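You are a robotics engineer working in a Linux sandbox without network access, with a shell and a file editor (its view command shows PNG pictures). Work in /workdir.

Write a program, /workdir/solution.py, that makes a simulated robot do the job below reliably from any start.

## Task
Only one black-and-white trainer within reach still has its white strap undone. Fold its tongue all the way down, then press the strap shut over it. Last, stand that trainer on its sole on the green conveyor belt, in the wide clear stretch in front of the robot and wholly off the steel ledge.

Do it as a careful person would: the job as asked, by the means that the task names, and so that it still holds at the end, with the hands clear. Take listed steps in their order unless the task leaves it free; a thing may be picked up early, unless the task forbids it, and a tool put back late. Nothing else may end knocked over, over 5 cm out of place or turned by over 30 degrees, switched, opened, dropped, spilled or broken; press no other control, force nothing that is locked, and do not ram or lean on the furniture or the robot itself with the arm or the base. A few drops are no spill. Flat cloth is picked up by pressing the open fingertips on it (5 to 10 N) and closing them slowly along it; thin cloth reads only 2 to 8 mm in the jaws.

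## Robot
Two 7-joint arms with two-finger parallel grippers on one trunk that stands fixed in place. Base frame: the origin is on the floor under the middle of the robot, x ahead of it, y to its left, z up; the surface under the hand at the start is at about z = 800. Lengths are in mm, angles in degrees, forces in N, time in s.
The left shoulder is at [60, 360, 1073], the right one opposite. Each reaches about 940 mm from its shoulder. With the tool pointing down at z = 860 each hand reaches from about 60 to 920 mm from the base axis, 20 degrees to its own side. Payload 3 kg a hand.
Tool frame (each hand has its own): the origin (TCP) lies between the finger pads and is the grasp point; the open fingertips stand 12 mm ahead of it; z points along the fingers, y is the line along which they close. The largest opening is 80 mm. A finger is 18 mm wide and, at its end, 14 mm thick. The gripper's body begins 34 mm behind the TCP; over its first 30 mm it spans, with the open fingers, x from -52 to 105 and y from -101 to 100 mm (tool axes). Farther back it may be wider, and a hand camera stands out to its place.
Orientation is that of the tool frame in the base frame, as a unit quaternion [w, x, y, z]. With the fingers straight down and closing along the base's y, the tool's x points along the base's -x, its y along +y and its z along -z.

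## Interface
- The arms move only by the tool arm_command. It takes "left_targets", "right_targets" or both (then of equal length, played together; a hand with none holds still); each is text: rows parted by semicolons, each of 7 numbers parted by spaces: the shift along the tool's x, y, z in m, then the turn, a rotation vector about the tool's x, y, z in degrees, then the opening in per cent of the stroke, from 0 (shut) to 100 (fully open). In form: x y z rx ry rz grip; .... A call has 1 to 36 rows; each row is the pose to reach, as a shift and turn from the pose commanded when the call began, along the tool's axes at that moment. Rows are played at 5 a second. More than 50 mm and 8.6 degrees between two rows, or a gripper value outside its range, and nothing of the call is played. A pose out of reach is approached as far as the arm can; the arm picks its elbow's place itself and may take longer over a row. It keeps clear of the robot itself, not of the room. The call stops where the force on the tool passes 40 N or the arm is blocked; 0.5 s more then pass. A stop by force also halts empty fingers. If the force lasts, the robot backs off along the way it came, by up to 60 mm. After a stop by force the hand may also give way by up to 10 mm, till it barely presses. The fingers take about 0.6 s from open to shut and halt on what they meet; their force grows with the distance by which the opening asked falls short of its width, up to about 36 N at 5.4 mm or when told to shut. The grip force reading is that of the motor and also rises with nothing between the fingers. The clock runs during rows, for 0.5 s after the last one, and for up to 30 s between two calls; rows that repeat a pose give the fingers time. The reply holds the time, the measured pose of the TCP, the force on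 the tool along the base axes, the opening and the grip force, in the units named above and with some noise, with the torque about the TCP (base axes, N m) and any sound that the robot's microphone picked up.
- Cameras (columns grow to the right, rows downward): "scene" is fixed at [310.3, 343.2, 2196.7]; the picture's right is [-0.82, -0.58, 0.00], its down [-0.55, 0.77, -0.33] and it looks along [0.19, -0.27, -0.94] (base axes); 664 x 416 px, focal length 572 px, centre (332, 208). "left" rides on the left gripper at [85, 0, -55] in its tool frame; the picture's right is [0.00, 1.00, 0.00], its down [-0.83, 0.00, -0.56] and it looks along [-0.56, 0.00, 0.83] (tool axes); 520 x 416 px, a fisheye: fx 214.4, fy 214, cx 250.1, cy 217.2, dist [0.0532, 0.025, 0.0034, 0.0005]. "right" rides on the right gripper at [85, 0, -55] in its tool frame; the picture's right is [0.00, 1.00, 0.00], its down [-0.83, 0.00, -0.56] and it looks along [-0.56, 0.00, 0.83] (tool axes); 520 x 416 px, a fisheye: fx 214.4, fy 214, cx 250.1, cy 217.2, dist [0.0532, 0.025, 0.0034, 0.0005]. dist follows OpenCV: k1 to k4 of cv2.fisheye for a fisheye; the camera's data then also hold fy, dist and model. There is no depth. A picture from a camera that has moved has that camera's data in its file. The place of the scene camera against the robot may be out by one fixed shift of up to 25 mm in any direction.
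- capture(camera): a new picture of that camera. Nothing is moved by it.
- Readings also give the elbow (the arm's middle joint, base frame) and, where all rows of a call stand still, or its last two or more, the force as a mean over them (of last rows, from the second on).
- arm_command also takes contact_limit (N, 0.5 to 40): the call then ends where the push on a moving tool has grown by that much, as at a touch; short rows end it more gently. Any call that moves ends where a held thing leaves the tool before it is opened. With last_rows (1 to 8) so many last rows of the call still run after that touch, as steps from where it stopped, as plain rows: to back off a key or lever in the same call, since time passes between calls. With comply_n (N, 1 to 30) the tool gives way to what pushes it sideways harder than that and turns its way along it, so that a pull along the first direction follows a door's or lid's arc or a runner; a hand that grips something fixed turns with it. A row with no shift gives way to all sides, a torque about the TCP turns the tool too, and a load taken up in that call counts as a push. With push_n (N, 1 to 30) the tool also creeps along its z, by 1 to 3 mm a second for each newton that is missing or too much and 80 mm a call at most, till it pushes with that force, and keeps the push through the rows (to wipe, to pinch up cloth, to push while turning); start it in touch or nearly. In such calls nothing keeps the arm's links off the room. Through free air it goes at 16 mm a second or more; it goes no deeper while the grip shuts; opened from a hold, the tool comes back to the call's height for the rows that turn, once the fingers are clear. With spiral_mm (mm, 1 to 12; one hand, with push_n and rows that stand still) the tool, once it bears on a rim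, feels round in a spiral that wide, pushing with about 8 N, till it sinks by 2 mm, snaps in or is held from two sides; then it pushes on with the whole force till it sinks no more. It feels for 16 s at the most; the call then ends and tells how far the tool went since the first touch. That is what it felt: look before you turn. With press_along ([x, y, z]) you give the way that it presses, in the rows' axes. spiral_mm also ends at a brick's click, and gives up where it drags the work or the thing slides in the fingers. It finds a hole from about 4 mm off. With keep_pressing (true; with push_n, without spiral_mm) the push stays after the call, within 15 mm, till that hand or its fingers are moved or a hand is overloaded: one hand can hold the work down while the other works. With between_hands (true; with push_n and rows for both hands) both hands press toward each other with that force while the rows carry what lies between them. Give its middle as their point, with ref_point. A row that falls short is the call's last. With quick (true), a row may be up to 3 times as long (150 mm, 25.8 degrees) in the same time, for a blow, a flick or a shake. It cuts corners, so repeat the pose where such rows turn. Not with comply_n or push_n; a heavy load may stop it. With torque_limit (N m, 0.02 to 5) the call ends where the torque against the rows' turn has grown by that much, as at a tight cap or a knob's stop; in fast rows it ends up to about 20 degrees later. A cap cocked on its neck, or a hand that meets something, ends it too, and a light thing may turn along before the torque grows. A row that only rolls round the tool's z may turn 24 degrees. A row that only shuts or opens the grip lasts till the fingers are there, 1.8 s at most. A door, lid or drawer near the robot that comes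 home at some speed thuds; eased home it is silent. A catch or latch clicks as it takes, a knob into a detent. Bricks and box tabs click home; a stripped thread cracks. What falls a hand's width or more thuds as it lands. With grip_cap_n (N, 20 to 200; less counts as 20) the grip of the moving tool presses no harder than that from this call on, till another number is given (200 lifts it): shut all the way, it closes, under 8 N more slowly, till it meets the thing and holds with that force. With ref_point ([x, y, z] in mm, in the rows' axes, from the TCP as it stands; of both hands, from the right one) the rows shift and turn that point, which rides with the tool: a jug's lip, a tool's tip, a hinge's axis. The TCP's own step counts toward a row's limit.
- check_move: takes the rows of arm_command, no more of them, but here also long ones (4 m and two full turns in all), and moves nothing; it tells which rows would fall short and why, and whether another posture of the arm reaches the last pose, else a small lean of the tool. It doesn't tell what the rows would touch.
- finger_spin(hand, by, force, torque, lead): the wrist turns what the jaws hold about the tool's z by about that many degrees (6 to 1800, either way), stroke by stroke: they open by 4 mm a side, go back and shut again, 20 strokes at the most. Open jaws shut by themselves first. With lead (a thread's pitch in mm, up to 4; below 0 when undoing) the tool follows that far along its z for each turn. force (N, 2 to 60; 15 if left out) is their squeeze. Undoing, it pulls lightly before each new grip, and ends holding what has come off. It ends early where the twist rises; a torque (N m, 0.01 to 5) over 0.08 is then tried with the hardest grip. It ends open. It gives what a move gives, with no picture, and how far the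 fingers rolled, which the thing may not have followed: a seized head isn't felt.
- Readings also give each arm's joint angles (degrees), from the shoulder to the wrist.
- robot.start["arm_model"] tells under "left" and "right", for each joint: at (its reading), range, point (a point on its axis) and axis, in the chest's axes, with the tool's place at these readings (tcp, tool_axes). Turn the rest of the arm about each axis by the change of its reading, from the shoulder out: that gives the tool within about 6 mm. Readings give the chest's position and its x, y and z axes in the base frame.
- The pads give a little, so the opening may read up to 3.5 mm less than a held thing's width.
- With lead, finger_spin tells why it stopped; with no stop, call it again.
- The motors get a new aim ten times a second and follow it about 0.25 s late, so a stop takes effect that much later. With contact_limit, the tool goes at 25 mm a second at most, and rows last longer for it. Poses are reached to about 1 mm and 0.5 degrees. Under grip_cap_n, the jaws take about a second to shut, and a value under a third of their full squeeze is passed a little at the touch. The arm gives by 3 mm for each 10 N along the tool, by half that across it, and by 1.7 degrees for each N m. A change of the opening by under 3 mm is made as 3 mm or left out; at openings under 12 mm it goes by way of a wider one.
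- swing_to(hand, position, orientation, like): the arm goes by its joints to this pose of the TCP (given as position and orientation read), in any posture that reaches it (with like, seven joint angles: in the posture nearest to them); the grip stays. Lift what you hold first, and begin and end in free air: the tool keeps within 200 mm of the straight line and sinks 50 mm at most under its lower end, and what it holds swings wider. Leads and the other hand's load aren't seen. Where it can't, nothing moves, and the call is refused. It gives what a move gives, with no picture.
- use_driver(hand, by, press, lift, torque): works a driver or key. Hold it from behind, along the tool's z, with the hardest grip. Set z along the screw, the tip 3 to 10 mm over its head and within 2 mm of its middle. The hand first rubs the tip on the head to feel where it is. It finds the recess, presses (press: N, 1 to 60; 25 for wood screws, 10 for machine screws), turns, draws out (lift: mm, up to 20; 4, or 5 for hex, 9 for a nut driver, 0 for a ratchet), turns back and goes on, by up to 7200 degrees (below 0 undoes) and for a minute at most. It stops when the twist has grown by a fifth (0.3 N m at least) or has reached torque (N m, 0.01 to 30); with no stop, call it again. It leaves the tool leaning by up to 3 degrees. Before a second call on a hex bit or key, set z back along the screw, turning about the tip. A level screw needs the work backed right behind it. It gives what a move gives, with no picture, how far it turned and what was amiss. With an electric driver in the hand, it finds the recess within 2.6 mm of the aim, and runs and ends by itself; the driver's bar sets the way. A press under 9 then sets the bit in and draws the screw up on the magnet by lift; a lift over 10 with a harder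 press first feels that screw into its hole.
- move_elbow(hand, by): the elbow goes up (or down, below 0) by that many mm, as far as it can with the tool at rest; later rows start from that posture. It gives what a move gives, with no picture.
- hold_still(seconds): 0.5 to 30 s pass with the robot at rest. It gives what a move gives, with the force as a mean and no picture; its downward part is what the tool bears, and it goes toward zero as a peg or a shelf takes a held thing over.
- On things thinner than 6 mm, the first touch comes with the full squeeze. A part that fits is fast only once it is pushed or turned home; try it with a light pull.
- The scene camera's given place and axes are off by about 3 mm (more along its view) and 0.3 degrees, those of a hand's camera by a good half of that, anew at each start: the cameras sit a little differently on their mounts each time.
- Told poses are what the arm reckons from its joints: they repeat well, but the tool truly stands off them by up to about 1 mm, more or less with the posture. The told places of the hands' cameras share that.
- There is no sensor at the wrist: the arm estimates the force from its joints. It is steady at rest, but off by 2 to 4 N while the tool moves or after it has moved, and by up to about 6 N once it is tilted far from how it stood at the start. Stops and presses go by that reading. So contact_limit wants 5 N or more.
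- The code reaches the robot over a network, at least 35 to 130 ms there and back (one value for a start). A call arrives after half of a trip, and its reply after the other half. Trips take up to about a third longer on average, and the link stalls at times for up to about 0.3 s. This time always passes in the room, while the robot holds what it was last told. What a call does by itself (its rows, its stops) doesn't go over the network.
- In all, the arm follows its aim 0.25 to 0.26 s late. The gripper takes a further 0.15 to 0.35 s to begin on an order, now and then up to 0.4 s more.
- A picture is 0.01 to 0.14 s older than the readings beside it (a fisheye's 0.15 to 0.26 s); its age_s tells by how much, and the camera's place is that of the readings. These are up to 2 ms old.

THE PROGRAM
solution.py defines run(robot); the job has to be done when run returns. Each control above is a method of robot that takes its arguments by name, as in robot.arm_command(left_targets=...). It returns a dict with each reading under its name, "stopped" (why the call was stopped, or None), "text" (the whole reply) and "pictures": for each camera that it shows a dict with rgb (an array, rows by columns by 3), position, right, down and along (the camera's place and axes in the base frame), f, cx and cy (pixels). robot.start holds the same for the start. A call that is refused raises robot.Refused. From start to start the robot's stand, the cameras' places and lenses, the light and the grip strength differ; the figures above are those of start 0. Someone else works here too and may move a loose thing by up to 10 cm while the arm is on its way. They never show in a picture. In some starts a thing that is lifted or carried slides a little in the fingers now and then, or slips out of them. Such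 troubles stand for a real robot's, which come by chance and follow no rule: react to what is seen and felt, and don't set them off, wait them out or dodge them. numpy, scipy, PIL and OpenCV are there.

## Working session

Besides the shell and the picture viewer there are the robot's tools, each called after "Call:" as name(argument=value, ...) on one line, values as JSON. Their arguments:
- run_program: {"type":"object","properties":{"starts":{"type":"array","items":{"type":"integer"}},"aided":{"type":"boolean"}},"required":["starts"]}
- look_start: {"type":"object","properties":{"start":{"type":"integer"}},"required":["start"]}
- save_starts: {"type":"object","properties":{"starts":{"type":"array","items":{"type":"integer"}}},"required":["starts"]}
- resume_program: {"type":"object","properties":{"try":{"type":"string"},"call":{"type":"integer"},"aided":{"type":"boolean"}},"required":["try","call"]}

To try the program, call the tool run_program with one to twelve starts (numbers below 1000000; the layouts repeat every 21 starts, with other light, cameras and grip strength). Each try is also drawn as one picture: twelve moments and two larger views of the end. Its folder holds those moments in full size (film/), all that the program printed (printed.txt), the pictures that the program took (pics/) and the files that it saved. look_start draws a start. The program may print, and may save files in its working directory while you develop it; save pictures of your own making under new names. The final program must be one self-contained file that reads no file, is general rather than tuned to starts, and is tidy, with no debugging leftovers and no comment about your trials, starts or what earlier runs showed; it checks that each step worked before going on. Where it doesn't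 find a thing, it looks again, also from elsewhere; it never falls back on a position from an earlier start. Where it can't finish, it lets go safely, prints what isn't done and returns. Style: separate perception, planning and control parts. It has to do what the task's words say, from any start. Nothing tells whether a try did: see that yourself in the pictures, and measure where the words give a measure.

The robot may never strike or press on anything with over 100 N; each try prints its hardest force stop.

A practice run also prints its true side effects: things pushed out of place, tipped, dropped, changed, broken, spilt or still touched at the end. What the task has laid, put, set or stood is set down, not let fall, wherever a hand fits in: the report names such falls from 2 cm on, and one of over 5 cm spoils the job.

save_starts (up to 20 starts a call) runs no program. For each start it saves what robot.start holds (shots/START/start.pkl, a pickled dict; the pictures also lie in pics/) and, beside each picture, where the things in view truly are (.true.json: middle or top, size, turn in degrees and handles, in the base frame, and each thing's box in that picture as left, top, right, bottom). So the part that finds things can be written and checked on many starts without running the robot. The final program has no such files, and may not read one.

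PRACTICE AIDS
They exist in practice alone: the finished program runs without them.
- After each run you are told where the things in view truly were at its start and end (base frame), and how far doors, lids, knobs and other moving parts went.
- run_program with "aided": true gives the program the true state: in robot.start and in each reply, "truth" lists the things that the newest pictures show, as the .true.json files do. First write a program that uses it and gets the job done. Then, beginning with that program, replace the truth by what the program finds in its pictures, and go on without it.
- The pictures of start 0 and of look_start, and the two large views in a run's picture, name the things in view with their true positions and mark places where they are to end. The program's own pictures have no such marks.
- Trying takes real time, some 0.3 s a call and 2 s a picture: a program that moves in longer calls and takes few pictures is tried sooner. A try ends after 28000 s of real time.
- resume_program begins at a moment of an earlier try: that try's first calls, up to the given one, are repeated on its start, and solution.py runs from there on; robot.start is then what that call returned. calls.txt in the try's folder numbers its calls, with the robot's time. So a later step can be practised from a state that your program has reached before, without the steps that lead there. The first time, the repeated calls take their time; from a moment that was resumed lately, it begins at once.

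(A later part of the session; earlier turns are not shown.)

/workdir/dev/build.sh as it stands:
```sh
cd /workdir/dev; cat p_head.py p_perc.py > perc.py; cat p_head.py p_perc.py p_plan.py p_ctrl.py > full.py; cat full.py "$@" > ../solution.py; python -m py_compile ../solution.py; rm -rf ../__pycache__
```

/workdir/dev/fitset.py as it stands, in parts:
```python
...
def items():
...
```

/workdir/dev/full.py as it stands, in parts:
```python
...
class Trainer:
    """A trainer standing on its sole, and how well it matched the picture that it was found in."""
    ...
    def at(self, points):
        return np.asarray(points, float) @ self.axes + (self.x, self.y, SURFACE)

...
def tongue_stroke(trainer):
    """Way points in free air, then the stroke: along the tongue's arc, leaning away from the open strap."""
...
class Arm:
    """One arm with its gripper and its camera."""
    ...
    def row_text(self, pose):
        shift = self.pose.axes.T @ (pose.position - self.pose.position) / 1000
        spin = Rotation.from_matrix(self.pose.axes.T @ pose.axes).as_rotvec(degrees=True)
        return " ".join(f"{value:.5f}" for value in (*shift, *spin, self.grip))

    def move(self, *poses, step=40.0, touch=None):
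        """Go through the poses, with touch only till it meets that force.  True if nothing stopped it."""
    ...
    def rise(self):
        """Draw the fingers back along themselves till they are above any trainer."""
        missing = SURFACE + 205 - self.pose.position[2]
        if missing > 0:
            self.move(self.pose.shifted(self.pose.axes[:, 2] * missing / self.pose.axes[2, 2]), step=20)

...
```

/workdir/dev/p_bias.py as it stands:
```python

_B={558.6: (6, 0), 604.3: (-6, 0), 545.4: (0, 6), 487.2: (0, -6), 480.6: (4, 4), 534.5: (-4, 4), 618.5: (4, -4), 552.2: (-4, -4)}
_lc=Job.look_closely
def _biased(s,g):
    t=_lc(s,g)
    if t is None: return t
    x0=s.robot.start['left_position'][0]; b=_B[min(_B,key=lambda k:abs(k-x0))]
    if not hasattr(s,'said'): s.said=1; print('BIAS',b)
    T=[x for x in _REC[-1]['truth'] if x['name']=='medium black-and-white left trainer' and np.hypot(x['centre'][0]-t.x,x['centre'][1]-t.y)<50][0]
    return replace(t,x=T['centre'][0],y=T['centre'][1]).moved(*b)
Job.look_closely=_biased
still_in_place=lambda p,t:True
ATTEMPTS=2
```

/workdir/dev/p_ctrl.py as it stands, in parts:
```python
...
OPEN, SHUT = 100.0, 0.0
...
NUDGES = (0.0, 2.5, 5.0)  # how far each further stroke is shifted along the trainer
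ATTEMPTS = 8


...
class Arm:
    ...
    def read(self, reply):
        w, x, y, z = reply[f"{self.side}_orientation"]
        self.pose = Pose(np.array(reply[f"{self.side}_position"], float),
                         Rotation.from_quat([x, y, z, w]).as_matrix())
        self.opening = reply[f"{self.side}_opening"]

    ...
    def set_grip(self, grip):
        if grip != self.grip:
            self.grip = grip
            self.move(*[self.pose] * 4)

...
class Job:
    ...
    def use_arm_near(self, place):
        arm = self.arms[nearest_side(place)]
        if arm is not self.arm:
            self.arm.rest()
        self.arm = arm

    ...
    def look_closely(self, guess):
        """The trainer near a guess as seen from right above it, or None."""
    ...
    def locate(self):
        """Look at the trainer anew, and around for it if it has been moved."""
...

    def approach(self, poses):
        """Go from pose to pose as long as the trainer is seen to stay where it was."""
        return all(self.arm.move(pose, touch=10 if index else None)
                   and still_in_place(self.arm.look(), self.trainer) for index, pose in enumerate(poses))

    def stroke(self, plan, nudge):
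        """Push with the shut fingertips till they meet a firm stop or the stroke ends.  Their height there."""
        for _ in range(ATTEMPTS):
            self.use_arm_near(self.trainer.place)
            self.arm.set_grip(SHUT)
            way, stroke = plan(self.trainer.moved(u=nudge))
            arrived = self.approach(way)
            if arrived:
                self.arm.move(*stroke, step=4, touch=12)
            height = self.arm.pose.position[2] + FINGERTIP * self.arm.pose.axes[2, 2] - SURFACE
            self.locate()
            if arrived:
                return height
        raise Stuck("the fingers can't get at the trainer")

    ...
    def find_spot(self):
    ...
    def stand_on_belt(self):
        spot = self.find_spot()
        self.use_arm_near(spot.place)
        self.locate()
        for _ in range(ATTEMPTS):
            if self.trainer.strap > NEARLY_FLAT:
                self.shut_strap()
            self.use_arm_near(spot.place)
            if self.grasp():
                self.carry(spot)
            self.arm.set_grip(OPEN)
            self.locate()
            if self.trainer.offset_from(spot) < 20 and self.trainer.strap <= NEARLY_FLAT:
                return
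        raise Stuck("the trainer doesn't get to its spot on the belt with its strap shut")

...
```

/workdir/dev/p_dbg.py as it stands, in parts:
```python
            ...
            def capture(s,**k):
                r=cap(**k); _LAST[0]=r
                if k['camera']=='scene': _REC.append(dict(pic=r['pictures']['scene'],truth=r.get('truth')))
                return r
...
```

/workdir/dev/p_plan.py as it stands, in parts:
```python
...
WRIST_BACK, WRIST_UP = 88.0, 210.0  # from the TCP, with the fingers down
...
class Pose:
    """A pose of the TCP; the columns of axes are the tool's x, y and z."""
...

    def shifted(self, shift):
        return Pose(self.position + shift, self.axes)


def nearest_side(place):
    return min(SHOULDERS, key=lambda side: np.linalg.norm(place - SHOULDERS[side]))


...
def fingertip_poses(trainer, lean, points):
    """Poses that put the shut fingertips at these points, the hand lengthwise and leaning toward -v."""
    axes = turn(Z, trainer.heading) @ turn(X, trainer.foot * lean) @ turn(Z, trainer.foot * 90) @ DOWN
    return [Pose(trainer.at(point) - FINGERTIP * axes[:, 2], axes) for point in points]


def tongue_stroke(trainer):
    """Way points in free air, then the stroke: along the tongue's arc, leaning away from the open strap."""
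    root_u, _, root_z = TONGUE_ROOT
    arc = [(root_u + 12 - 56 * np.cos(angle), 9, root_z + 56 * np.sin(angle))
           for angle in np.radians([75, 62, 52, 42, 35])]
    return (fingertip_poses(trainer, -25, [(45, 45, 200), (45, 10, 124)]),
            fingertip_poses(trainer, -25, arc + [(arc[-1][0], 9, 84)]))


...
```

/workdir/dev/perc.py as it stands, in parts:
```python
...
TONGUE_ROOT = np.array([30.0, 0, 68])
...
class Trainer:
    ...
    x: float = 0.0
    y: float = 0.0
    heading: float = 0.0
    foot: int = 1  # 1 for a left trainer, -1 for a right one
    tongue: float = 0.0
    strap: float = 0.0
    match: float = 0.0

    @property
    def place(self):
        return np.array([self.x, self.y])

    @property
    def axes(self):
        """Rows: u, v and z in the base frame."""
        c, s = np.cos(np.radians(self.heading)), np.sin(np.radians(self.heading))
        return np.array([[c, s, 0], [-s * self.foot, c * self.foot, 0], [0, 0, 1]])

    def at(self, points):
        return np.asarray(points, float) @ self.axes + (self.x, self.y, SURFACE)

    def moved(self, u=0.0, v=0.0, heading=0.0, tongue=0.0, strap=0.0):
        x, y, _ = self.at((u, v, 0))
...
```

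```bash
cd /workdir/dev; python - <<'E'
def sub(fn, old, new):
    s=open(fn).read(); assert s.count(old)==1,(fn,old,s.count(old)); open(fn,'w').write(s.replace(old,new))
sub('p_plan.py','''    def shifted(self, shift):
        return Pose(self.position + shift, self.axes)
''','''    @property
    def wrist_place(self):
        return (self.position - WRIST_UP * self.axes[:, 2])[:2]

    def shifted(self, shift):
        return Pose(self.position + shift, self.axes)
''')
sub('p_ctrl.py','''    def approach(self, poses):''','''    def work_at(self, place):
        """Take the arm that is nearer to a place, and let it see the trainer for itself."""
        if nearest_side(place) != self.arm.side:
            self.use_arm_near(place)
            self.trainer = self.look_closely(self.trainer) or self.trainer

    def approach(self, poses):''')
sub('p_ctrl.py','''            self.use_arm_near(self.trainer.place)
            self.arm.set_grip(SHUT)
''','''            way, _ = plan(self.trainer)
            self.work_at(way[0].wrist_place)
            self.arm.set_grip(SHUT)
''')
sub('p_ctrl.py','''        self.use_arm_near(spot.place)
        self.locate()
        for _''','''        for _''')
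sub('p_ctrl.py','''            self.use_arm_near(spot.place)
            if self.grasp''','''            self.work_at(spot.place)
            if self.grasp''')
E
sh build.sh p_dbg.py; sed -n '/^class Job/,$p' p_ctrl.py
```

```text
class Job:
    """The steps of the job; each looks before it acts and checks its result."""

    def __init__(self, robot):
        self.robot = robot
        self.arms = {side: Arm(robot, side) for side in SHOULDERS}
        self.arm = self.arms["left"]
        self.trainer = None

    # Looking

    def use_arm_near(self, place):
        arm = self.arms[nearest_side(place)]
        if arm is not self.arm:
            self.arm.rest()
        self.arm = arm

    def scene_picture(self):
        self.arm.rest()
        return self.robot.capture(camera="scene")["pictures"]["scene"]

    def picture_from(self, pose):
        self.arm.rise()
        self.arm.move(drawn_in(pose, self.arm.side))
        return self.arm.look()

    def look_closely(self, guess):
        """The trainer near a guess as seen from right above it, or None."""
        for _ in range(3):
            seen = refine(self.picture_from(close_view(guess)), guess)
            if seen.match < CLOSE_MATCH:
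                return None
            if seen.offset_from(guess) < 20:
                return seen
            guess = seen
        return None

    def sightings(self, places, kinds):
        """Trainers seen from high above each place, or by the scene camera where the place is None."""
        for place in places:
            if place is None:
                yield from search(self.scene_picture(), (600, 0), (800, 1500), kinds)
            else:
                self.use_arm_near(place)
                yield from search(self.picture_from(wide_view(*place)), place, (600, 600), kinds)

    def locate(self):
        """Look at the trainer anew, and around for it if it has been moved."""
        last = self.trainer
        self.trainer = self.look_closely(last)
        if self.trainer:
            return
        for seen in self.sightings([last.place, None, last.place + (0, 90), last.place - (0, 90)], [last]):
            if np.linalg.norm(seen.place - last.place) < 160:
                self.trainer = self.look_closely(seen)
                if self.trainer:
                    return
        raise Stuck("the trainer is no longer to be seen standing on its sole")

    # Acting

    def work_at(self, place):
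        """Take the arm that is nearer to a place, and let it see the trainer for itself."""
        if nearest_side(place) != self.arm.side:
            self.use_arm_near(place)
            self.trainer = self.look_closely(self.trainer) or self.trainer

    def approach(self, poses):
        """Go from pose to pose as long as the trainer is seen to stay where it was."""
        return all(self.arm.move(pose, touch=10 if index else None)
                   and still_in_place(self.arm.look(), self.trainer) for index, pose in enumerate(poses))

    def stroke(self, plan, nudge):
        """Push with the shut fingertips till they meet a firm stop or the stroke ends.  Their height there."""
        for _ in range(ATTEMPTS):
            way, _ = plan(self.trainer)
            self.work_at(way[0].wrist_place)
            self.arm.set_grip(SHUT)
            way, stroke = plan(self.trainer.moved(u=nudge))
            arrived = self.approach(way)
            if arrived:
                self.arm.move(*stroke, step=4, touch=12)
            height = self.arm.pose.position[2] + FINGERTIP * self.arm.pose.axes[2, 2] - SURFACE
            self.locate()
            if arrived:
                return height
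        raise Stuck("the fingers can't get at the trainer")

    def grasp(self):
        """Take the trainer by its sides.  True if the jaws have it."""
        grip = astride(self.trainer, GRIP_U, GRIP_Z)

        def descend():
            self.arm.move(grip, step=5, touch=8)
            return self.arm.pose.position[2] - grip.position[2]

        self.arm.set_grip(OPEN)
        if not self.approach([astride(self.trainer, GRIP_U, 140)]):
            return False
        missing = descend()
        if 4 < missing < 14:  # one finger has met the trainer's flank: shutting the jaws centres it
            self.arm.set_grip(SHUT)
            self.arm.set_grip(OPEN)
            missing = descend()
        if missing > 4:
            return False
        self.arm.set_grip(SHUT)
        return GRIP_WIDTHS[0] < self.arm.opening < GRIP_WIDTHS[1]

    def carry(self, spot):
        """Carry the held trainer toward its spot, and set it down there or as soon as it slips."""
        width = self.arm.opening
        try:
            for pose in carry_stages(self.trainer, spot):
                if not self.arm.move(pose, step=12) or abs(self.arm.opening - width) > 1.2:
                    break
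        finally:
            if self.arm.opening > GRIP_WIDTHS[0]:
                depth = self.arm.pose.position[2] - (SURFACE + GRIP_Z - 5)
                self.arm.move(self.arm.pose.shifted(-depth * Z), step=3, touch=6)
            self.trainer = under_grip(self.trainer, self.arm.pose)

    # The steps

    def find_trainer(self):
        for arm in self.arms.values():
            arm.rest()
            arm.calibrate()
        undone = [Trainer(foot=foot, tongue=TONGUE_UP, strap=STRAP_UP) for foot in (1, -1)]
        for seen in self.sightings([None, (520, 0), (520, 300), (520, -300), (750, 200), (750, -200), None], undone):
            if seen.strap > STRAP_UNDONE and within_reach(seen.place):
                self.use_arm_near(seen.place)
                self.trainer = self.look_closely(seen)
                if self.trainer and self.trainer.strap > STRAP_UNDONE:
                    return
        raise Stuck("no trainer with its strap undone is to be seen within reach")

    def fold_tongue(self):
        for nudge in NUDGES:
            self.stroke(tongue_stroke, -nudge)
            if self.trainer.tongue < FLAT:
                return
        if self.trainer.tongue > NEARLY_FLAT:
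            raise Stuck("the tongue doesn't go down")

    def shut_strap(self):
        for nudge in NUDGES:
            height = self.stroke(strap_stroke, nudge)
            if STRAP_TOPS[0] < height < STRAP_TOPS[1] and self.trainer.strap < FLAT:
                return
        if self.trainer.strap > NEARLY_FLAT:
            raise Stuck("the strap doesn't shut")

    def find_spot(self):
        spots = []
        for place in ((720, 0), (700, 150), (700, -150), None):
            picture = self.picture_from(wide_view(*place)) if place else self.scene_picture()
            spots.append(choose_spot(*belt_margins(picture, self.trainer), self.trainer))
            if spots[-1][0] > AMPLE_MARGIN:
                break
        margin, spot = max(spots, key=lambda choice: choice[0])
        if margin < LEAST_MARGIN:
            raise Stuck("no clear stretch of the belt is to be seen within reach")
        return spot

    def stand_on_belt(self):
        spot = self.find_spot()
        for _ in range(ATTEMPTS):
            if self.trainer.strap > NEARLY_FLAT:
                self.shut_strap()
            self.work_at(spot.place)
            if self.grasp():
                self.carry(spot)
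            self.arm.set_grip(OPEN)
            self.locate()
            if self.trainer.offset_from(spot) < 20 and self.trainer.strap <= NEARLY_FLAT:
                return
        raise Stuck("the trainer doesn't get to its spot on the belt with its strap shut")

    def clear_hands(self):
        if self.arm.grip == SHUT and self.arm.opening > 10:
            self.arm.set_grip(OPEN)
        self.arm.rest()


def run(robot):
    job = Job(robot)
    steps = [("find the undone trainer", job.find_trainer),
             ("fold its tongue down", job.fold_tongue),
             ("press its strap shut", job.shut_strap),
             ("stand it on the belt", job.stand_on_belt)]
    try:
        while steps:
            steps[0][1]()
            steps.pop(0)
        print("Done: the trainer stands fastened on the belt.")
    except (Stuck, robot.Refused) as reason:
        print(f"Stopped: {reason}. Not done: {', '.join(name for name, _ in steps)}.")
    job.clear_hands()
```

Call:
run_program(starts=[26,27,42,28], aided=true)

```text
start 26: the program ran to its end; ended at 106 s after 51 calls; force stops 0; side effects: none; picture: runs/020_start26/film.png
truly, at the start (base frame, mm): shoe tongue middle [510.0, -11.0, 898.0], turned to 35.0 degrees (shut 0.0, open 75.0); hook-and-loop strap middle [484.0, -52.0, 891.0], turned to 60.0 degrees (shut 0.0, open 88.0); medium black-and-white left trainer middle [502.0, -8.0, 853.0], turned -115.0 degrees; conveyor belt top [850.0, 30.0, 800.0], turned -90.0 degrees; small shoe form middle [446.0, -276.0, 845.0], turned -84.0 degrees; small shoe form middle [446.0, -276.0, 838.0], turned -84.0 degrees; medium shoe form middle [472.0, -353.0, 849.0], turned -89.0 degrees; small shoe form middle [446.0, -276.0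, 831.0], turned -84.0 degrees; medium shoe form middle [472.0, -353.0, 841.0], turned -89.0 degrees; small shoe form middle [446.0, -276.0, 825.0], turned -84.0 degrees; medium shoe form middle [472.0, -353.0, 834.0], turned -89.0 degrees; small shoe form middle [446.0, -276.0, 818.0], turned -84.0 degrees; medium shoe form middle [472.0, -353.0, 827.0], turned -89.0 degrees; large shoe form middle [481.0, -447.0, 883.0], turned -94.0 degrees; medium shoe form middle [472.0, -353.0, 820.0], turned -89.0 degrees; strap end middle [492.0, -35.0, 946.0], turned to 48.0 degrees (shut 0.0, open 70.0)
truly, at the end (base frame, mm): shoe tongue middle [800.0, 97.0, 880.0], turned to -0.0 degrees (shut 0.0, open 75.0); hook-and-loop strap middle [808.0, 79.0, 885.0], turned to -0.0 degrees (shut 0.0, open 88.0); medium black-and-white left trainer middle [805.0, 96.0, 853.0], turned -90.0 degrees; conveyor belt top [850.0, 30.0, 800.0], turned -90.0 degrees; large shoe form middle [450.0, 535.0, 898.0], turned -74.0 degrees; large shoe form middle [450.0, 535.0, 890.0], turned -74.0 degrees; medium shoe form middle [461.0, 425.0, 891.0], turned -89.0 degrees; large shoe form middle [450.0, 535.0, 883.0], turned -74.0 degrees; medium shoe form middle [461.0, 425.0, 884.0], turned -89.0 degrees; large shoe form middle [481.0, -447.0, 883.0], turned -94.0 degrees; large shoe form middle [450.0, 535.0, 875.0], turned -74.0 degrees; medium shoe form middle [461.0, 425.0, 876.0], turned -89.0 degrees; large shoe form middle [481.0, -447.0, 875.0], turned -94.0 degrees; large shoe form middle [450.0, 535.0, 867.0], turned -74.0 degrees; medium shoe form middle [461.0, 425.0, 869.0], turned -89.0 degrees; large shoe form middle [481.0, -447.0, 867.0], turned -94.0 degrees
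truly, parts that move: shoe tongue turns from 0 (shut) to 75 (open) degrees: 35 at the start, -0 to 35 on the way, -0 at the end; hook-and-loop strap turns from 0 (shut) to 88 (open) degrees: 60 at the start, -0 to 60 on the way, -0 at the end; strap end turns from 0 (shut) to 70 (open) degrees: 48 at the start, -0 to 48 on the way, -0 at the end; inner side of the collar turns from 0 (shut) to 28 (open) degrees: -0 at the start, -0 to -0 on the way, -0 at the end; outer side of the collar turns from 0 (shut) to 28 (open) degrees: -0 at the start, -0 to -0 on the way, -0 at the end; inner side of the collar turns from 0 (shut) to 28 (open) degrees: -0 at the start, -0 to -0 on the way, -0 at the end; inner side of the collar turns from 0 (shut) to 28 (open) degrees: -0 at the start, -0 to -0 on the way, -0 at the end; inner side of the collar turns from 0 (shut) to 28 (open) degrees: -0 at the start, -0 to -0 on the way, -0 at the end
16 r see (504.6,-8.5,-25.2) t28 s60 m0.93 err [2.6 0.6] -0.2 [35.0, 60.0, 48.0]
23 l see (502.6,-7.0,-25.2) t30 s60 m0.93 err [0.1 1.1] -0.2 [35.0, 60.0, 48.0]
  t=36 l [505   8 909] err=[ 0.4  0.2 13.9] F=[0.7, -0.1, 0.5] o=0.0 stopped in row 21 (left hand): the force on the to
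41 l see (502.1,-7.9,-25.3) t1 s60 m0.91 err [1.  0.6] -0.3 [-0.0, 60.0, 48.0]
48 r see (503.7,-8.6,-25.3) t0 s59 m0.90 err [2.7 0.6] -0.3 [-0.0, 60.0, 48.0]
  t=62 r [501 -24 905] err=[-1.1 -1.9  9.2] F=[0.3, -1.3, 3.2] o=0.0 stopped in row 23 (right hand): the force on the t
67 r see (504.4,-8.4,-25.3) t0 s0 m0.93 err [3.2 1.1] -0.3 [-0.0, -0.0, -0.0]
spot [806.  96.] 129
77 l see (503.0,-7.8,-25.5) t0 s0 m0.94 err [1.7 1.1] -0.5 [-0.0, -0.0, -0.0]
  t=97 l [780  97 873] err=[-0.1  0.1  5.8] F=[0.0, -0.5, -1.3] o=72.3 stopped in row 8 (left hand): the force on the too
102 l see (806.6,96.1,0.2) t0 s0 m0.93 err [1.6 0.1] 0.2 [-0.0, -0.0, -0.0]
Done: the trainer stands fastened on the belt.

start 27: the program ran to its end; ended at 99 s after 48 calls; force stops 0; side effects: none; picture: runs/020_start27/film.png
truly, at the start (base frame, mm): shoe tongue middle [510.0, 89.0, 898.0], turned to 35.0 degrees (shut 0.0, open 75.0); hook-and-loop strap middle [484.0, 48.0, 891.0], turned to 60.0 degrees (shut 0.0, open 88.0); medium black-and-white left trainer middle [502.0, 92.0, 853.0], turned -115.0 degrees; conveyor belt top [850.0, 130.0, 800.0], turned -90.0 degrees; hook-and-loop strap middle [729.0, -138.0, 885.0], turned to -0.0 degrees (shut 0.0, open 88.0); inner side of the collar middle [691.0, -128.0, 872.0], turned to -0.0 degrees (shut 0.0, open 28.0); shoe tongue middle [721.0, -156.0, 880.0], turned to -0.0 degrees (shut 0.0, open 75.0); outer side of the collar middle [692.0, -184.0, 872.0], turned to -0.0 degrees (shut 0.0, open 28.0); strap end middle [729.0, -187.0, 871.0], turned to -0.0 degrees (shut 0.0, open 70.0); hook-and-loop strap middle [713.0, -270.0, 887.0], turned to -0.0 degrees (shut 0.0, open 88.0); inner side of the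 collar middle [672.0, -275.0, 874.0], turned to -0.0 degrees (shut 0.0, open 28.0); medium black-and-white right trainer middle [726.0, -155.0, 853.0], turned -90.0 degrees; shoe tongue middle [712.0, -290.0, 882.0], turned to -0.0 degrees (shut 0.0, open 75.0); strap end middle [492.0, 65.0, 946.0], turned to 48.0 degrees (shut 0.0, open 70.0); strap end middle [731.0, -317.0, 873.0], turned to -0.0 degrees (shut 0.0, open 70.0); outer side of the collar middle [693.0, -329.0, 874.0], turned to -0.0 degrees (shut 0.0, open 28.0)
truly, at the end (base frame, mm): shoe tongue middle [805.0, 178.0, 881.0], turned to 0.7 degrees (shut 0.0, open 75.0); hook-and-loop strap middle [812.0, 161.0, 885.0], turned to -0.0 degrees (shut 0.0, open 88.0); medium black-and-white left trainer middle [809.0, 178.0, 853.0], turned -90.0 degrees; conveyor belt top [850.0, 130.0, 800.0], turned -90.0 degrees; medium shoe form middle [460.0, 525.0, 891.0], turned -89.0 degrees; large shoe form middle [457.0, 459.0, 883.0], turned -86.0 degrees; medium shoe form middle [461.0, 525.0, 884.0], turned -89.0 degrees; large shoe form middle [457.0, 459.0, 875.0], turned -86.0 degrees; medium shoe form middle [461.0, 525.0, 876.0], turned -89.0 degrees; large shoe form middle [457.0, 459.0, 867.0], turned -86.0 degrees; medium shoe form middle [461.0, 525.0, 869.0], turned -89.0 degrees; large shoe form middle [457.0, 459.0, 860.0], turned -86.0 degrees; large shoe form middle [450.0, 635.0, 898.0], turned -74.0 degrees; large shoe form middle [457.0, 459.0, 852.0], turned -86.0 degrees; large shoe form middle [450.0, 635.0, 890.0], turned -74.0 degrees; large shoe form middle [481.0, -347.0, 883.0], turned -94.0 degrees
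truly, parts that move: shoe tongue turns from 0 (shut) to 75 (open) degrees: 35 at the start, 35 to 35 on the way, 35 at the end; hook-and-loop strap turns from 0 (shut) to 88 (open) degrees: 60 at the start, 60 to 60 on the way, 60 at the end; hook-and-loop strap turns from 0 (shut) to 88 (open) degrees: -0 at the start, -0 to -0 on the way, -0 at the end; inner side of the collar turns from 0 (shut) to 28 (open) degrees: -0 at the start, -0 to -0 on the way, -0 at the end; shoe tongue turns from 0 (shut) to 75 (open) degrees: -0 at the start, -0 to -0 on the way, -0 at the end; outer side of the collar turns from 0 (shut) to 28 (open) degrees: -0 at the start, -0 to -0 on the way, -0 at the end; strap end turns from 0 (shut) to 70 (open) degrees: -0 at the start, -0 to -0 on the way, -0 at the end; hook-and-loop strap turns from 0 (shut) to 88 (open) degrees: -0 at the start, -0 to -0 on the way, -0 at the end
16 l see (501.8,91.8,-25.5) t29 s60 m0.92 err [-0.1 -0.2] -0.5 [35.0, 60.0, 48.0]
  t=29 l [506 106 901] err=[ 1.5 -0.1  6.5] F=[0.5, 1.3, 2.8] o=0.0 stopped in row 23 (left hand): the force on the to
34 l see (499.0,91.8,-25.5) t0 s59 m0.90 err [-0.4 -1.5] -0.5 [1.1, 60.0, 48.0]
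41 r see (498.7,93.0,-25.0) t1 s59 m0.89 err [-1.1 -0.5] 0.0 [1.1, 60.0, 48.0]
  t=55 r [497  78 904] err=[ 0.1 -0.9  8.5] F=[1.6, -1.2, -0.5] o=0.0 stopped in row 23 (right hand): the force on the t
60 r see (500.4,93.0,-25.0) t0 s0 m0.92 err [ 0.8 -0.7] 0.0 [1.0, -0.0, -0.0]
spot [810. 180.] 133
69 l see (500.4,91.9,-25.0) t0 s0 m0.93 err [ 1.3 -1.7] 0.0 [1.0, -0.0, -0.0]
  t=90 l [784 179 872] err=[ 0.8 -0.4  5.5] F=[-0.1, 0.6, -3.1] o=72.5 stopped in row 8 (left hand): the force on the too
95 l see (810.3,177.6,-0.1) t0 s0 m0.93 err [ 1.3 -0.4] -0.1 [0.7, -0.0, -0.0]
Done: the trainer stands fastened on the belt.

start 42: the program ran to its end; ended at 130 s after 68 calls; force stops 0; side effects: none; picture: runs/020_start42/film.png
truly, at the start (base frame, mm): shoe tongue middle [510.0, 39.0, 898.0], turned to 35.0 degrees (shut 0.0, open 75.0); hook-and-loop strap middle [484.0, -2.0, 891.0], turned to 60.0 degrees (shut 0.0, open 88.0); medium black-and-white left trainer middle [502.0, 42.0, 853.0], turned -115.0 degrees; conveyor belt top [850.0, 80.0, 800.0], turned -90.0 degrees; small shoe form middle [446.0, -226.0, 845.0], turned -84.0 degrees; small shoe form middle [446.0, -226.0, 838.0], turned -84.0 degrees; strap end middle [492.0, 15.0, 946.0], turned to 48.0 degrees (shut 0.0, open 70.0); medium shoe form middle [472.0, -303.0, 849.0], turned -89.0 degrees; small shoe form middle [446.0, -226.0, 831.0], turned -84.0 degrees; medium shoe form middle [472.0, -303.0, 841.0], turned -89.0 degrees; small shoe form middle [446.0, -226.0, 825.0], turned -84.0 degrees; medium shoe form middle [472.0, -303.0, 834.0], turned -89.0 degrees; small shoe form middle [446.0, -226.0, 818.0], turned -84.0 degrees; inner side of the collar middle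 [691.0, -178.0, 872.0], turned to -0.0 degrees (shut 0.0, open 28.0); outer side of the collar middle [692.0, -235.0, 872.0], turned to -0.0 degrees (shut 0.0, open 28.0); medium shoe form middle [472.0, -303.0, 827.0], turned -89.0 degrees
truly, at the end (base frame, mm): shoe tongue middle [808.0, 124.0, 880.0], turned to -0.0 degrees (shut 0.0, open 75.0); hook-and-loop strap middle [816.0, 106.0, 885.0], turned to -0.0 degrees (shut 0.0, open 88.0); medium black-and-white left trainer middle [813.0, 123.0, 853.0], turned -90.0 degrees; conveyor belt top [850.0, 80.0, 800.0], turned -90.0 degrees; medium shoe form middle [461.0, 475.0, 891.0], turned -89.0 degrees; medium shoe form middle [461.0, 475.0, 884.0], turned -89.0 degrees; large shoe form middle [450.0, 585.0, 898.0], turned -74.0 degrees; medium shoe form middle [461.0, 475.0, 876.0], turned -89.0 degrees; large shoe form middle [457.0, 408.0, 883.0], turned -86.0 degrees; large shoe form middle [450.0, 585.0, 890.0], turned -74.0 degrees; medium shoe form middle [461.0, 475.0, 869.0], turned -89.0 degrees; large shoe form middle [457.0, 408.0, 875.0], turned -86.0 degrees; large shoe form middle [481.0, -397.0, 883.0], turned -94.0 degrees; large shoe form middle [450.0, 585.0, 883.0], turned -74.0 degrees; large shoe form middle [457.0, 408.0, 867.0], turned -86.0 degrees; large shoe form middle [481.0, -397.0, 875.0], turned -94.0 degrees
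truly, parts that move: shoe tongue turns from 0 (shut) to 75 (open) degrees: 35 at the start, -0 to 35 on the way, -0 at the end; hook-and-loop strap turns from 0 (shut) to 88 (open) degrees: 60 at the start, -0 to 60 on the way, -0 at the end; strap end turns from 0 (shut) to 70 (open) degrees: 48 at the start, -0 to 48 on the way, -0 at the end; inner side of the collar turns from 0 (shut) to 28 (open) degrees: -0 at the start, -0 to -0 on the way, -0 at the end; outer side of the collar turns from 0 (shut) to 28 (open) degrees: -0 at the start, -0 to -0 on the way, -0 at the end; inner side of the collar turns from 0 (shut) to 28 (open) degrees: -0 at the start, -0 to -0 on the way, -0 at the end; inner side of the collar turns from 0 (shut) to 28 (open) degrees: -0 at the start, -0 to -0 on the way, -0 at the end; outer side of the collar turns from 0 (shut) to 28 (open) degrees: -0 at the start, -0 to -0 on the way, -0 at the end
15 l see (498.9,45.0,-25.5) t29 s60 m0.93 err [-4.1  1.4] -0.5 [35.0, 60.0, 48.0]
  t=28 l [502  59 911] err=[ 0.1 -0.5 16.1] F=[0.2, 1.3, 1.4] o=0.0 stopped in row 21 (left hand): the force on the to
34 l see (499.0,44.7,-25.3) t0 s60 m0.90 err [-3.8  1.1] -0.3 [-0.0, 60.0, 48.0]
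41 r see (502.2,42.6,-25.3) t0 s60 m0.91 err [-0.1  0.6] -0.3 [-0.0, 60.0, 48.0]
  t=55 r [500  27 905] err=[-0.2 -2.2  9.5] F=[-1.1, -0.5, 3.5] o=0.0 stopped in row 23 (right hand): the force on the t
60 r see (502.4,42.5,-25.5) t0 s0 m0.93 err [0.2 0.6] -0.5 [-0.0, -0.0, -0.0]
spot [810. 124.] 135
70 l see (500.0,44.5,-25.3) t0 s0 m0.93 err [-2.8  1.4] -0.3 [-0.0, -0.0, -0.0]
  t=82 l [477  55 888] err=[-0.1  0.  20.5] F=[0.0, 1.6, 0.4] o=66.0 stopped in row 2 (left hand): the force on the too
87 l see (494.7,47.7,-26.1) t0 s0 m0.93 err [-2.4  1.9] -0.1 [-0.0, -0.0, -0.0]
  t=100 l [575  82 878] err=[-0.2  0.5 10.8] F=[0.7, 0.5, -0.4] o=70.4 stopped in row 6 (left hand): the force on the too
105 l see (600.2,74.0,-17.6) t0 s0 m0.92 err [-2.4  1.4] -0.6 [-0.0, -0.0, -0.0]
  t=121 l [784 123 872] err=[ 0.  -0.3  5. ] F=[-0.1, -0.8, 0.2] o=72.2 stopped in row 8 (left hand): the force on the too
126 l see (810.6,124.2,0.0) t0 s0 m0.92 err [-2.4  1.2] 0.0 [-0.0, -0.0, -0.0]
Done: the trainer stands fastened on the belt.

start 28: the program ran to its end; ended at 149 s after 82 calls; force stops 0; side effects: none; picture: runs/020_start28/film.png
truly, at the start (base frame, mm): shoe tongue middle [510.0, -11.0, 898.0], turned to 35.0 degrees (shut 0.0, open 75.0); hook-and-loop strap middle [484.0, -52.0, 891.0], turned to 60.0 degrees (shut 0.0, open 88.0); medium black-and-white left trainer middle [502.0, -8.0, 853.0], turned -115.0 degrees; conveyor belt top [850.0, 30.0, 800.0], turned -90.0 degrees; inner side of the collar middle [672.0, -375.0, 874.0], turned to -0.0 degrees (shut 0.0, open 28.0); medium shoe form middle [472.0, -353.0, 849.0], turned -89.0 degrees; outer side of the collar middle [692.0, -284.0, 872.0], turned to -0.0 degrees (shut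 0.0, open 28.0); large shoe form middle [481.0, -447.0, 883.0], turned -94.0 degrees; medium shoe form middle [472.0, -353.0, 841.0], turned -89.0 degrees; small shoe form middle [446.0, -276.0, 845.0], turned -84.0 degrees; large shoe form middle [481.0, -447.0, 875.0], turned -94.0 degrees; hook-and-loop strap middle [713.0, -370.0, 887.0], turned to -0.0 degrees (shut 0.0, open 88.0); inner side of the collar middle [691.0, -228.0, 872.0], turned to -0.0 degrees (shut 0.0, open 28.0); medium shoe form middle [472.0, -353.0, 834.0], turned -89.0 degrees; small shoe form middle [446.0, -276.0, 838.0], turned -84.0 degrees; large shoe form middle [481.0, -447.0, 867.0], turned -94.0 degrees
truly, at the end (base frame, mm): shoe tongue middle [797.0, 96.0, 880.0], turned to -0.0 degrees (shut 0.0, open 75.0); hook-and-loop strap middle [805.0, 78.0, 885.0], turned to -0.0 degrees (shut 0.0, open 88.0); medium black-and-white left trainer middle [802.0, 95.0, 853.0], turned -90.0 degrees; conveyor belt top [850.0, 30.0, 800.0], turned -90.0 degrees; large shoe form middle [450.0, 535.0, 898.0], turned -74.0 degrees; large shoe form middle [450.0, 535.0, 890.0], turned -74.0 degrees; medium shoe form middle [460.0, 425.0, 891.0], turned -89.0 degrees; large shoe form middle [450.0, 535.0, 883.0], turned -74.0 degrees; medium shoe form middle [461.0, 425.0, 884.0], turned -89.0 degrees; large shoe form middle [481.0, -447.0, 883.0], turned -94.0 degrees; large shoe form middle [450.0, 535.0, 875.0], turned -74.0 degrees; medium shoe form middle [461.0, 425.0, 876.0], turned -89.0 degrees; large shoe form middle [481.0, -447.0, 875.0], turned -94.0 degrees; medium shoe form middle [461.0, 425.0, 869.0], turned -89.0 degrees; large shoe form middle [450.0, 535.0, 867.0], turned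 -74.0 degrees; large shoe form middle [481.0, -447.0, 867.0], turned -94.0 degrees
truly, parts that move: shoe tongue turns from 0 (shut) to 75 (open) degrees: 35 at the start, -0 to 35 on the way, -0 at the end; hook-and-loop strap turns from 0 (shut) to 88 (open) degrees: 60 at the start, 60 to 60 on the way, 60 at the end; inner side of the collar turns from 0 (shut) to 28 (open) degrees: -0 at the start, -0 to -0 on the way, -0 at the end; outer side of the collar turns from 0 (shut) to 28 (open) degrees: -0 at the start, -0 to -0 on the way, -0 at the end; hook-and-loop strap turns from 0 (shut) to 88 (open) degrees: -0 at the start, -0 to -0 on the way, -0 at the end; inner side of the collar turns from 0 (shut) to 28 (open) degrees: -0 at the start, -0 to -0 on the way, -0 at the end; hook-and-loop strap turns from 0 (shut) to 88 (open) degrees: 60 at the start, -0 to 60 on the way, -0 at the end; strap end turns from 0 (shut) to 70 (open) degrees: 48 at the start, -0 to 48 on the way, -0 at the end
15 r see (501.8,-8.3,-25.2) t29 s60 m0.93 err [-0.1 -0.4] -0.2 [35.0, 60.0, 48.0]
22 l see (500.3,-5.5,-25.3) t30 s60 m0.91 err [-2.6  1.6] -0.3 [35.0, 60.0, 48.0]
  t=35 l [503   9 909] err=[ 0.4  0.4 14.1] F=[2.2, 0.8, 0.7] o=0.0 stopped in row 21 (left hand): the force on the to
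40 l see (500.7,-6.5,-25.2) t0 s59 m0.88 err [-0.9  1.3] -0.2 [-0.0, 60.0, 48.0]
47 r see (501.5,-7.7,-25.0) t0 s60 m0.91 err [0.3 0.5] 0.0 [-0.0, 60.0, 48.0]
  t=61 r [499 -23 904] err=[-0.5 -2.1  8.8] F=[-0.2, 0.0, 3.2] o=0.0 stopped in row 23 (right hand): the force on the t
66 r see (501.5,-7.7,-25.0) t0 s0 m0.93 err [0.3 0.5] 0.0 [-0.0, -0.0, -0.0]
spot [802.  96.] 129
75 l see (501.3,-6.5,-25.7) t0 s0 m0.91 err [-0.4  1.5] -0.7 [-0.0, -0.0, -0.0]
  t=89 l [577  36 888] err=[ 0.2  0.2 21.1] F=[-0.4, -0.7, -0.8] o=66.0 stopped in row 2 (left hand): the force on the too
94 l see (595.0,26.2,-18.6) t0 s0 m0.91 err [ 0.3 -0.7] -0.6 [-0.0, -0.0, -0.0]
  t=107 l [673  65 889] err=[ 0.2  0.  21.8] F=[-0.9, 1.1, -1.4] o=67.2 stopped in row 3 (left hand): the force on the too
111 l see (691.1,60.4,-8.7) t0 s0 m0.89 err [0.1 0.4] -0.7 [-0.0, -0.0, -0.0]
  t=122 l [666  64 888] err=[-0.1  0.  20.8] F=[0.2, 1.7, -1.3] o=65.4 stopped in row 3 (left hand): the force on the too
127 l see (692.0,60.8,-8.6) t0 s0 m0.89 err [-0.1  0.8] -0.6 [-0.0, -0.0, -0.0]
  t=140 l [776  96 872] err=[-0.5  0.1  5. ] F=[-1.6, 1.7, -2.3] o=72.0 stopped in row 8 (left hand): the force on the too
146 l see (801.3,96.7,-0.3) t0 s0 m0.90 err [-0.8  1.7] -0.3 [-0.0, -0.0, -0.0]
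Done: the trainer stands fastened on the belt.
```

```bash
cd /workdir; sed -n 1,22p runs/020_start27/calls.txt; cat dev/full.py > solution.py; cat >> solution.py <<'E'

def run(robot):
    arm=Arm(robot,'left'); arm.grip=SHUT
    t=Trainer(501.8,91.8,-25.5,1,35,60)
    way,stroke=tongue_stroke(t)
    print(arm.pose.position, way[1].position)
    def tr():
        T=robot.capture(camera='left')['truth']
        s=[x for x in T if x['name']=='medium black-and-white left trainer' and abs(x['centre'][1]-92)<40][0]
        a=[(x['now']) for x in T if 'now' in x and np.hypot(x['centre'][0]-502,x['centre'][1]-92)<55]
        return s['centre'],s['yaw'],a,{k:v for k,v in s.items() if k not in('name','centre','yaw','size','box','handles')}
    arm.move(*stroke[:3],step=4)
    rows=arm.rows(stroke[3:],2.5)
    for p in rows+rows[::-1][2:9:2]:
        r=robot.arm_command(left_targets='; '.join([arm.row_text(p)]*3)); arm.read(r)
        tip=arm.pose.position+12*arm.pose.axes[:,2]
        print(np.round(t.axes@(tip-t.at((0,0,0))),1),np.round(t.axes@r.get('left_mean force',r['left_contact_force']),1),*tr())
    arm.rise(); print(tr())
E
```

```text
1 1.8 s arm_command
2 4.3 s arm_command
3 4.4 s capture
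4 7.6 s arm_command
5 10.2 s arm_command
6 10.2 s capture
7 10.3 s capture
8 15.7 s arm_command
9 15.8 s capture
10 19.2 s arm_command
11 19.3 s capture
12 23.5 s arm_command
13 23.6 s capture
14 28.8 s arm_command
15 30.8 s arm_command
16 34.1 s arm_command
17 34.2 s capture
18 37.4 s arm_command
19 41.2 s arm_command
20 41.3 s capture
21 44.8 s arm_command
22 44.8 s capture
```

Call:
resume_program(try="020_start27", call=13, aided=true)

```text
start 27: the program ran to its end; ended at 52 s after 41 calls; force stops 1, the hardest at 41 N; side effects: none; picture: runs/021_start27/film.png
truly, at the start (base frame, mm): shoe tongue middle [510.0, 89.0, 898.0], turned to 35.0 degrees (shut 0.0, open 75.0); hook-and-loop strap middle [484.0, 48.0, 891.0], turned to 60.0 degrees (shut 0.0, open 88.0); medium black-and-white left trainer middle [502.0, 92.0, 853.0], turned -115.0 degrees; conveyor belt top [850.0, 130.0, 800.0], turned -90.0 degrees; hook-and-loop strap middle [729.0, -138.0, 885.0], turned to -0.0 degrees (shut 0.0, open 88.0); inner side of the collar middle [691.0, -128.0, 872.0], turned to -0.0 degrees (shut 0.0, open 28.0); shoe tongue middle [721.0, -156.0, 880.0], turned to -0.0 degrees (shut 0.0, open 75.0); outer side of the collar middle [692.0, -184.0, 872.0], turned to -0.0 degrees (shut 0.0, open 28.0); strap end middle [729.0, -187.0, 871.0], turned to -0.0 degrees (shut 0.0, open 70.0); hook-and-loop strap middle [713.0, -270.0, 887.0], turned to -0.0 degrees (shut 0.0, open 88.0); inner side of the collar middle [672.0, -275.0, 874.0], turned to -0.0 degrees (shut 0.0, open 28.0); medium black-and-white right trainer middle [726.0, -155.0, 853.0], turned -90.0 degrees; shoe tongue middle [712.0, -290.0, 882.0], turned to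 -0.0 degrees (shut 0.0, open 75.0); strap end middle [492.0, 65.0, 946.0], turned to 48.0 degrees (shut 0.0, open 70.0); strap end middle [731.0, -317.0, 873.0], turned to -0.0 degrees (shut 0.0, open 70.0); outer side of the collar middle [693.0, -329.0, 874.0], turned to -0.0 degrees (shut 0.0, open 28.0)
truly, at the end (base frame, mm): shoe tongue middle [490.0, 97.0, 880.0], turned to -0.0 degrees (shut 0.0, open 75.0); hook-and-loop strap middle [477.0, 50.0, 891.0], turned to 59.9 degrees (shut 0.0, open 88.0); medium black-and-white left trainer middle [494.0, 95.0, 853.0], turned -114.0 degrees; conveyor belt top [850.0, 130.0, 800.0], turned -90.0 degrees; strap end middle [485.0, 68.0, 946.0], turned to 48.0 degrees (shut 0.0, open 70.0); outer side of the collar middle [474.0, 135.0, 872.0], turned to -0.0 degrees (shut 0.0, open 28.0); inner side of the collar middle [451.0, 83.0, 872.0], turned to -0.0 degrees (shut 0.0, open 28.0); medium shoe form middle [478.0, 310.0, 855.0], turned -67.0 degrees; medium shoe form middle [478.0, 310.0, 848.0], turned -67.0 degrees; medium shoe form middle [478.0, 310.0, 841.0], turned -67.0 degrees; medium shoe form middle [478.0, 310.0, 834.0], turned -67.0 degrees; medium shoe form middle [478.0, 310.0, 827.0], turned -67.0 degrees; medium shoe form middle [478.0, 310.0, 820.0], turned -67.0 degrees; small shoe form middle [459.0, 375.0, 838.0], turned -84.0 degrees; small shoe form middle [459.0, 375.0, 831.0], turned -84.0 degrees; small shoe form middle [459.0, 375.0, 825.0], turned -84.0 degrees
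truly, parts that move: shoe tongue turns from 0 (shut) to 75 (open) degrees: 35 at the start, 35 to 35 on the way, 35 at the end; hook-and-loop strap turns from 0 (shut) to 88 (open) degrees: 60 at the start, 60 to 60 on the way, 60 at the end; hook-and-loop strap turns from 0 (shut) to 88 (open) degrees: -0 at the start, -0 to -0 on the way, -0 at the end; inner side of the collar turns from 0 (shut) to 28 (open) degrees: -0 at the start, -0 to -0 on the way, -0 at the end; shoe tongue turns from 0 (shut) to 75 (open) degrees: -0 at the start, -0 to -0 on the way, -0 at the end; outer side of the collar turns from 0 (shut) to 28 (open) degrees: -0 at the start, -0 to -0 on the way, -0 at the end; strap end turns from 0 (shut) to 70 (open) degrees: -0 at the start, -0 to -0 on the way, -0 at the end; hook-and-loop strap turns from 0 (shut) to 88 (open) degrees: -0 at the start, -0 to -0 on the way, -0 at the end
1] [502.0, 92.0, 853.0] -115.0 [11.5, 60.0, 48.0, -0.0, -0.0] {'tilt': 0, 'foot_top_z': [800.0, 906.0]}
[  2.1   9.  107.3] [-0.3  1.2 -0.9] [501.0, 92.0, 853.0] -115.0 [9.2, 60.0, 48.0, -0.0, -0.0] {'tilt': 0, 'foot_top_z': [800.0, 906.0]}
[  0.6   8.6 105.3] [ 0.3  0.9 -1.1] [501.0, 92.0, 853.0] -115.0 [6.5, 60.0, 48.0, -0.0, -0.0] {'tilt': 0, 'foot_top_z': [800.0, 906.0]}
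[ -1.7   9.  103.6] [0.9 1.2 0.9] [501.0, 92.0, 853.0] -115.0 [4.3, 60.0, 48.0, -0.0, -0.0] {'tilt': 0, 'foot_top_z': [800.0, 906.0]}
[ -1.5   9.3 101.9] [0.5 0.4 0.3] [501.0, 92.0, 853.0] -115.0 [2.8, 60.0, 48.0, -0.0, -0.0] {'tilt': 0, 'foot_top_z': [800.0, 906.0]}
[ -3.7   8.8 100.1] [ 0.8 -0.6  2. ] [501.0, 92.0, 853.0] -115.0 [0.0, 60.0, -0.0, 48.0, -0.0] {'tilt': 0, 'foot_top_z': [800.0, 906.0]}
[-4.   9.  99.4] [ 0.1 -0.9  5.4] [501.0, 92.0, 853.0] -115.0 [-0.0, 60.0, -0.0, 48.0, -0.0] {'tilt': 0, 'foot_top_z': [800.0, 906.0]}
[-3.3  9.7 95.8] [ 0.2 -2.6 10. ] [501.0, 92.0, 853.0] -115.0 [-0.0, 60.0, -0.0, 48.0, -0.0] {'tilt': 0, 'foot_top_z': [800.0, 906.0]}
[-3.6  9.3 93.9] [1.9 1.1 5.2] [500.0, 92.0, 853.0] -115.0 [-0.0, 60.0, -0.0, 48.0, -0.0] {'tilt': 0, 'foot_top_z': [800.0, 906.0]}
[-4.1  8.9 90.5] [2.9 0.8 5.8] [499.0, 93.0, 853.0] -115.0 [-0.0, 60.0, -0.0, -0.0, 48.0] {'tilt': 0, 'foot_top_z': [800.0, 906.0]}
[-4.1  8.9 90.3] [ 1.1 -0.7  9.1] [499.0, 93.0, 853.0] -115.0 [-0.0, 60.0, -0.0, -0.0, 48.0] {'tilt': 0, 'foot_top_z': [800.0, 906.0]}
[-4.2  8.8 89.6] [-1.2 -1.3 17.8] [499.0, 93.0, 853.0] -115.0 [-0.0, 60.0, -0.0, -0.0, 48.0] {'tilt': 0, 'foot_top_z': [800.0, 906.0]}
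[-4.2  8.7 88.8] [-5.  -1.6 30.3] [499.0, 93.0, 853.0] -115.0 [-0.0, 60.0, -0.0, -0.0, 48.0] {'tilt': 0, 'foot_top_z': [800.0, 906.0]}
[-3.1  9.4 87.6] [-8.2 -2.3 38.1] [499.0, 93.0, 853.0] -115.0 [-0.0, 60.0, -0.0, -0.0, 48.0] {'tilt': 0, 'foot_top_z': [800.0, 906.0]}
[-1.  10.3 89.2] [-5.1  3.4 12.1] [495.0, 95.0, 853.0] -114.0 [-0.0, 60.0, -0.0, 48.0, -0.0] {'tilt': 0, 'foot_top_z': [800.0, 906.0]}
[-5.4  8.4 89.1] [ 3.1 -0.8  1.2] [494.0, 95.0, 853.0] -114.0 [-0.0, 59.9, -0.0, 48.0, -0.0] {'tilt': 0, 'foot_top_z': [800.0, 906.0]}
[-3.5  9.1 95.5] [ 2.2 -0.4  0.6] [494.0, 95.0, 853.0] -114.0 [-0.0, 59.9, -0.0, 48.0, -0.0] {'tilt': 0, 'foot_top_z': [800.0, 906.0]}
[-4.5  8.7 99.6] [2.3 0.8 1.7] [494.0, 95.0, 853.0] -114.0 [-0.0, 59.9, 48.0, -0.0, -0.0] {'tilt': 0, 'foot_top_z': [800.0, 906.0]}
([494.0, 95.0, 853.0], -114.0, [-0.0, 59.9, 48.0, -0.0, -0.0], {'tilt': 0, 'foot_top_z': [800.0, 906.0]})
```

```bash
cd /workdir/dev; python - <<'E'
def sub(fn, old, new):
    s=open(fn).read(); assert s.count(old)==1,(fn,old,s.count(old)); open(fn,'w').write(s.replace(old,new))
sub('p_plan.py','''    root_u, _, root_z = TONGUE_ROOT
    arc = [(root_u + 12 - 56 * np.cos(angle), 9, root_z + 56 * np.sin(angle))
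           for angle in np.radians([75, 62, 52, 42, 35])]
    return (fingertip_poses(trainer, -25, [(45, 45, 200), (45, 10, 124)]),
            fingertip_poses(trainer, -25, arc + [(arc[-1][0], 9, 84)]))
''','''    u, v, z = TONGUE_ROOT + (12, 9, 0)
    arc = [(u - 60 * np.cos(angle), v, z + 60 * np.sin(angle)) for angle in np.radians([75, 62, 52, 42, 35])]
    return (fingertip_poses(trainer, -25, [(u + 3, 45, 200), (u + 3, v, 126)]),
            fingertip_poses(trainer, -25, arc + [(arc[-1][0], v, 88)]))
''')
sub('p_ctrl.py','''self.arm.move(*stroke, step=4, touch=12)''','''self.arm.move(*stroke, step=4, touch=force)''')
sub('p_ctrl.py','''def stroke(self, plan, nudge):
        """Push with the shut fingertips till they meet a firm stop or the stroke ends.  Their height there."""''','''def stroke(self, plan, nudge, force):
        """Push with the shut fingertips till they meet that force or the stroke ends.  Their height there."""''')
sub('p_ctrl.py','''self.stroke(tongue_stroke, -nudge)''','''self.stroke(tongue_stroke, -nudge, force=9)''')
sub('p_ctrl.py','''self.stroke(strap_stroke, nudge)''','''self.stroke(strap_stroke, nudge, force=12)''')
sub('p_ctrl.py','''        spot = self.find_spot()
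        for _ in range(ATTEMPTS):''','''        spot = self.find_spot()
        for _ in range(CARRIES):''')
sub('p_ctrl.py','''ATTEMPTS = 8
''','''APPROACHES, CARRIES = 6, 16  # at most
''')
sub('p_ctrl.py','''range(ATTEMPTS)''','''range(APPROACHES)''')
sub('p_bias.py','ATTEMPTS=2','CARRIES=3')
E
sh build.sh p_dbg.py p_bias.py
```

```text
(no output)
```

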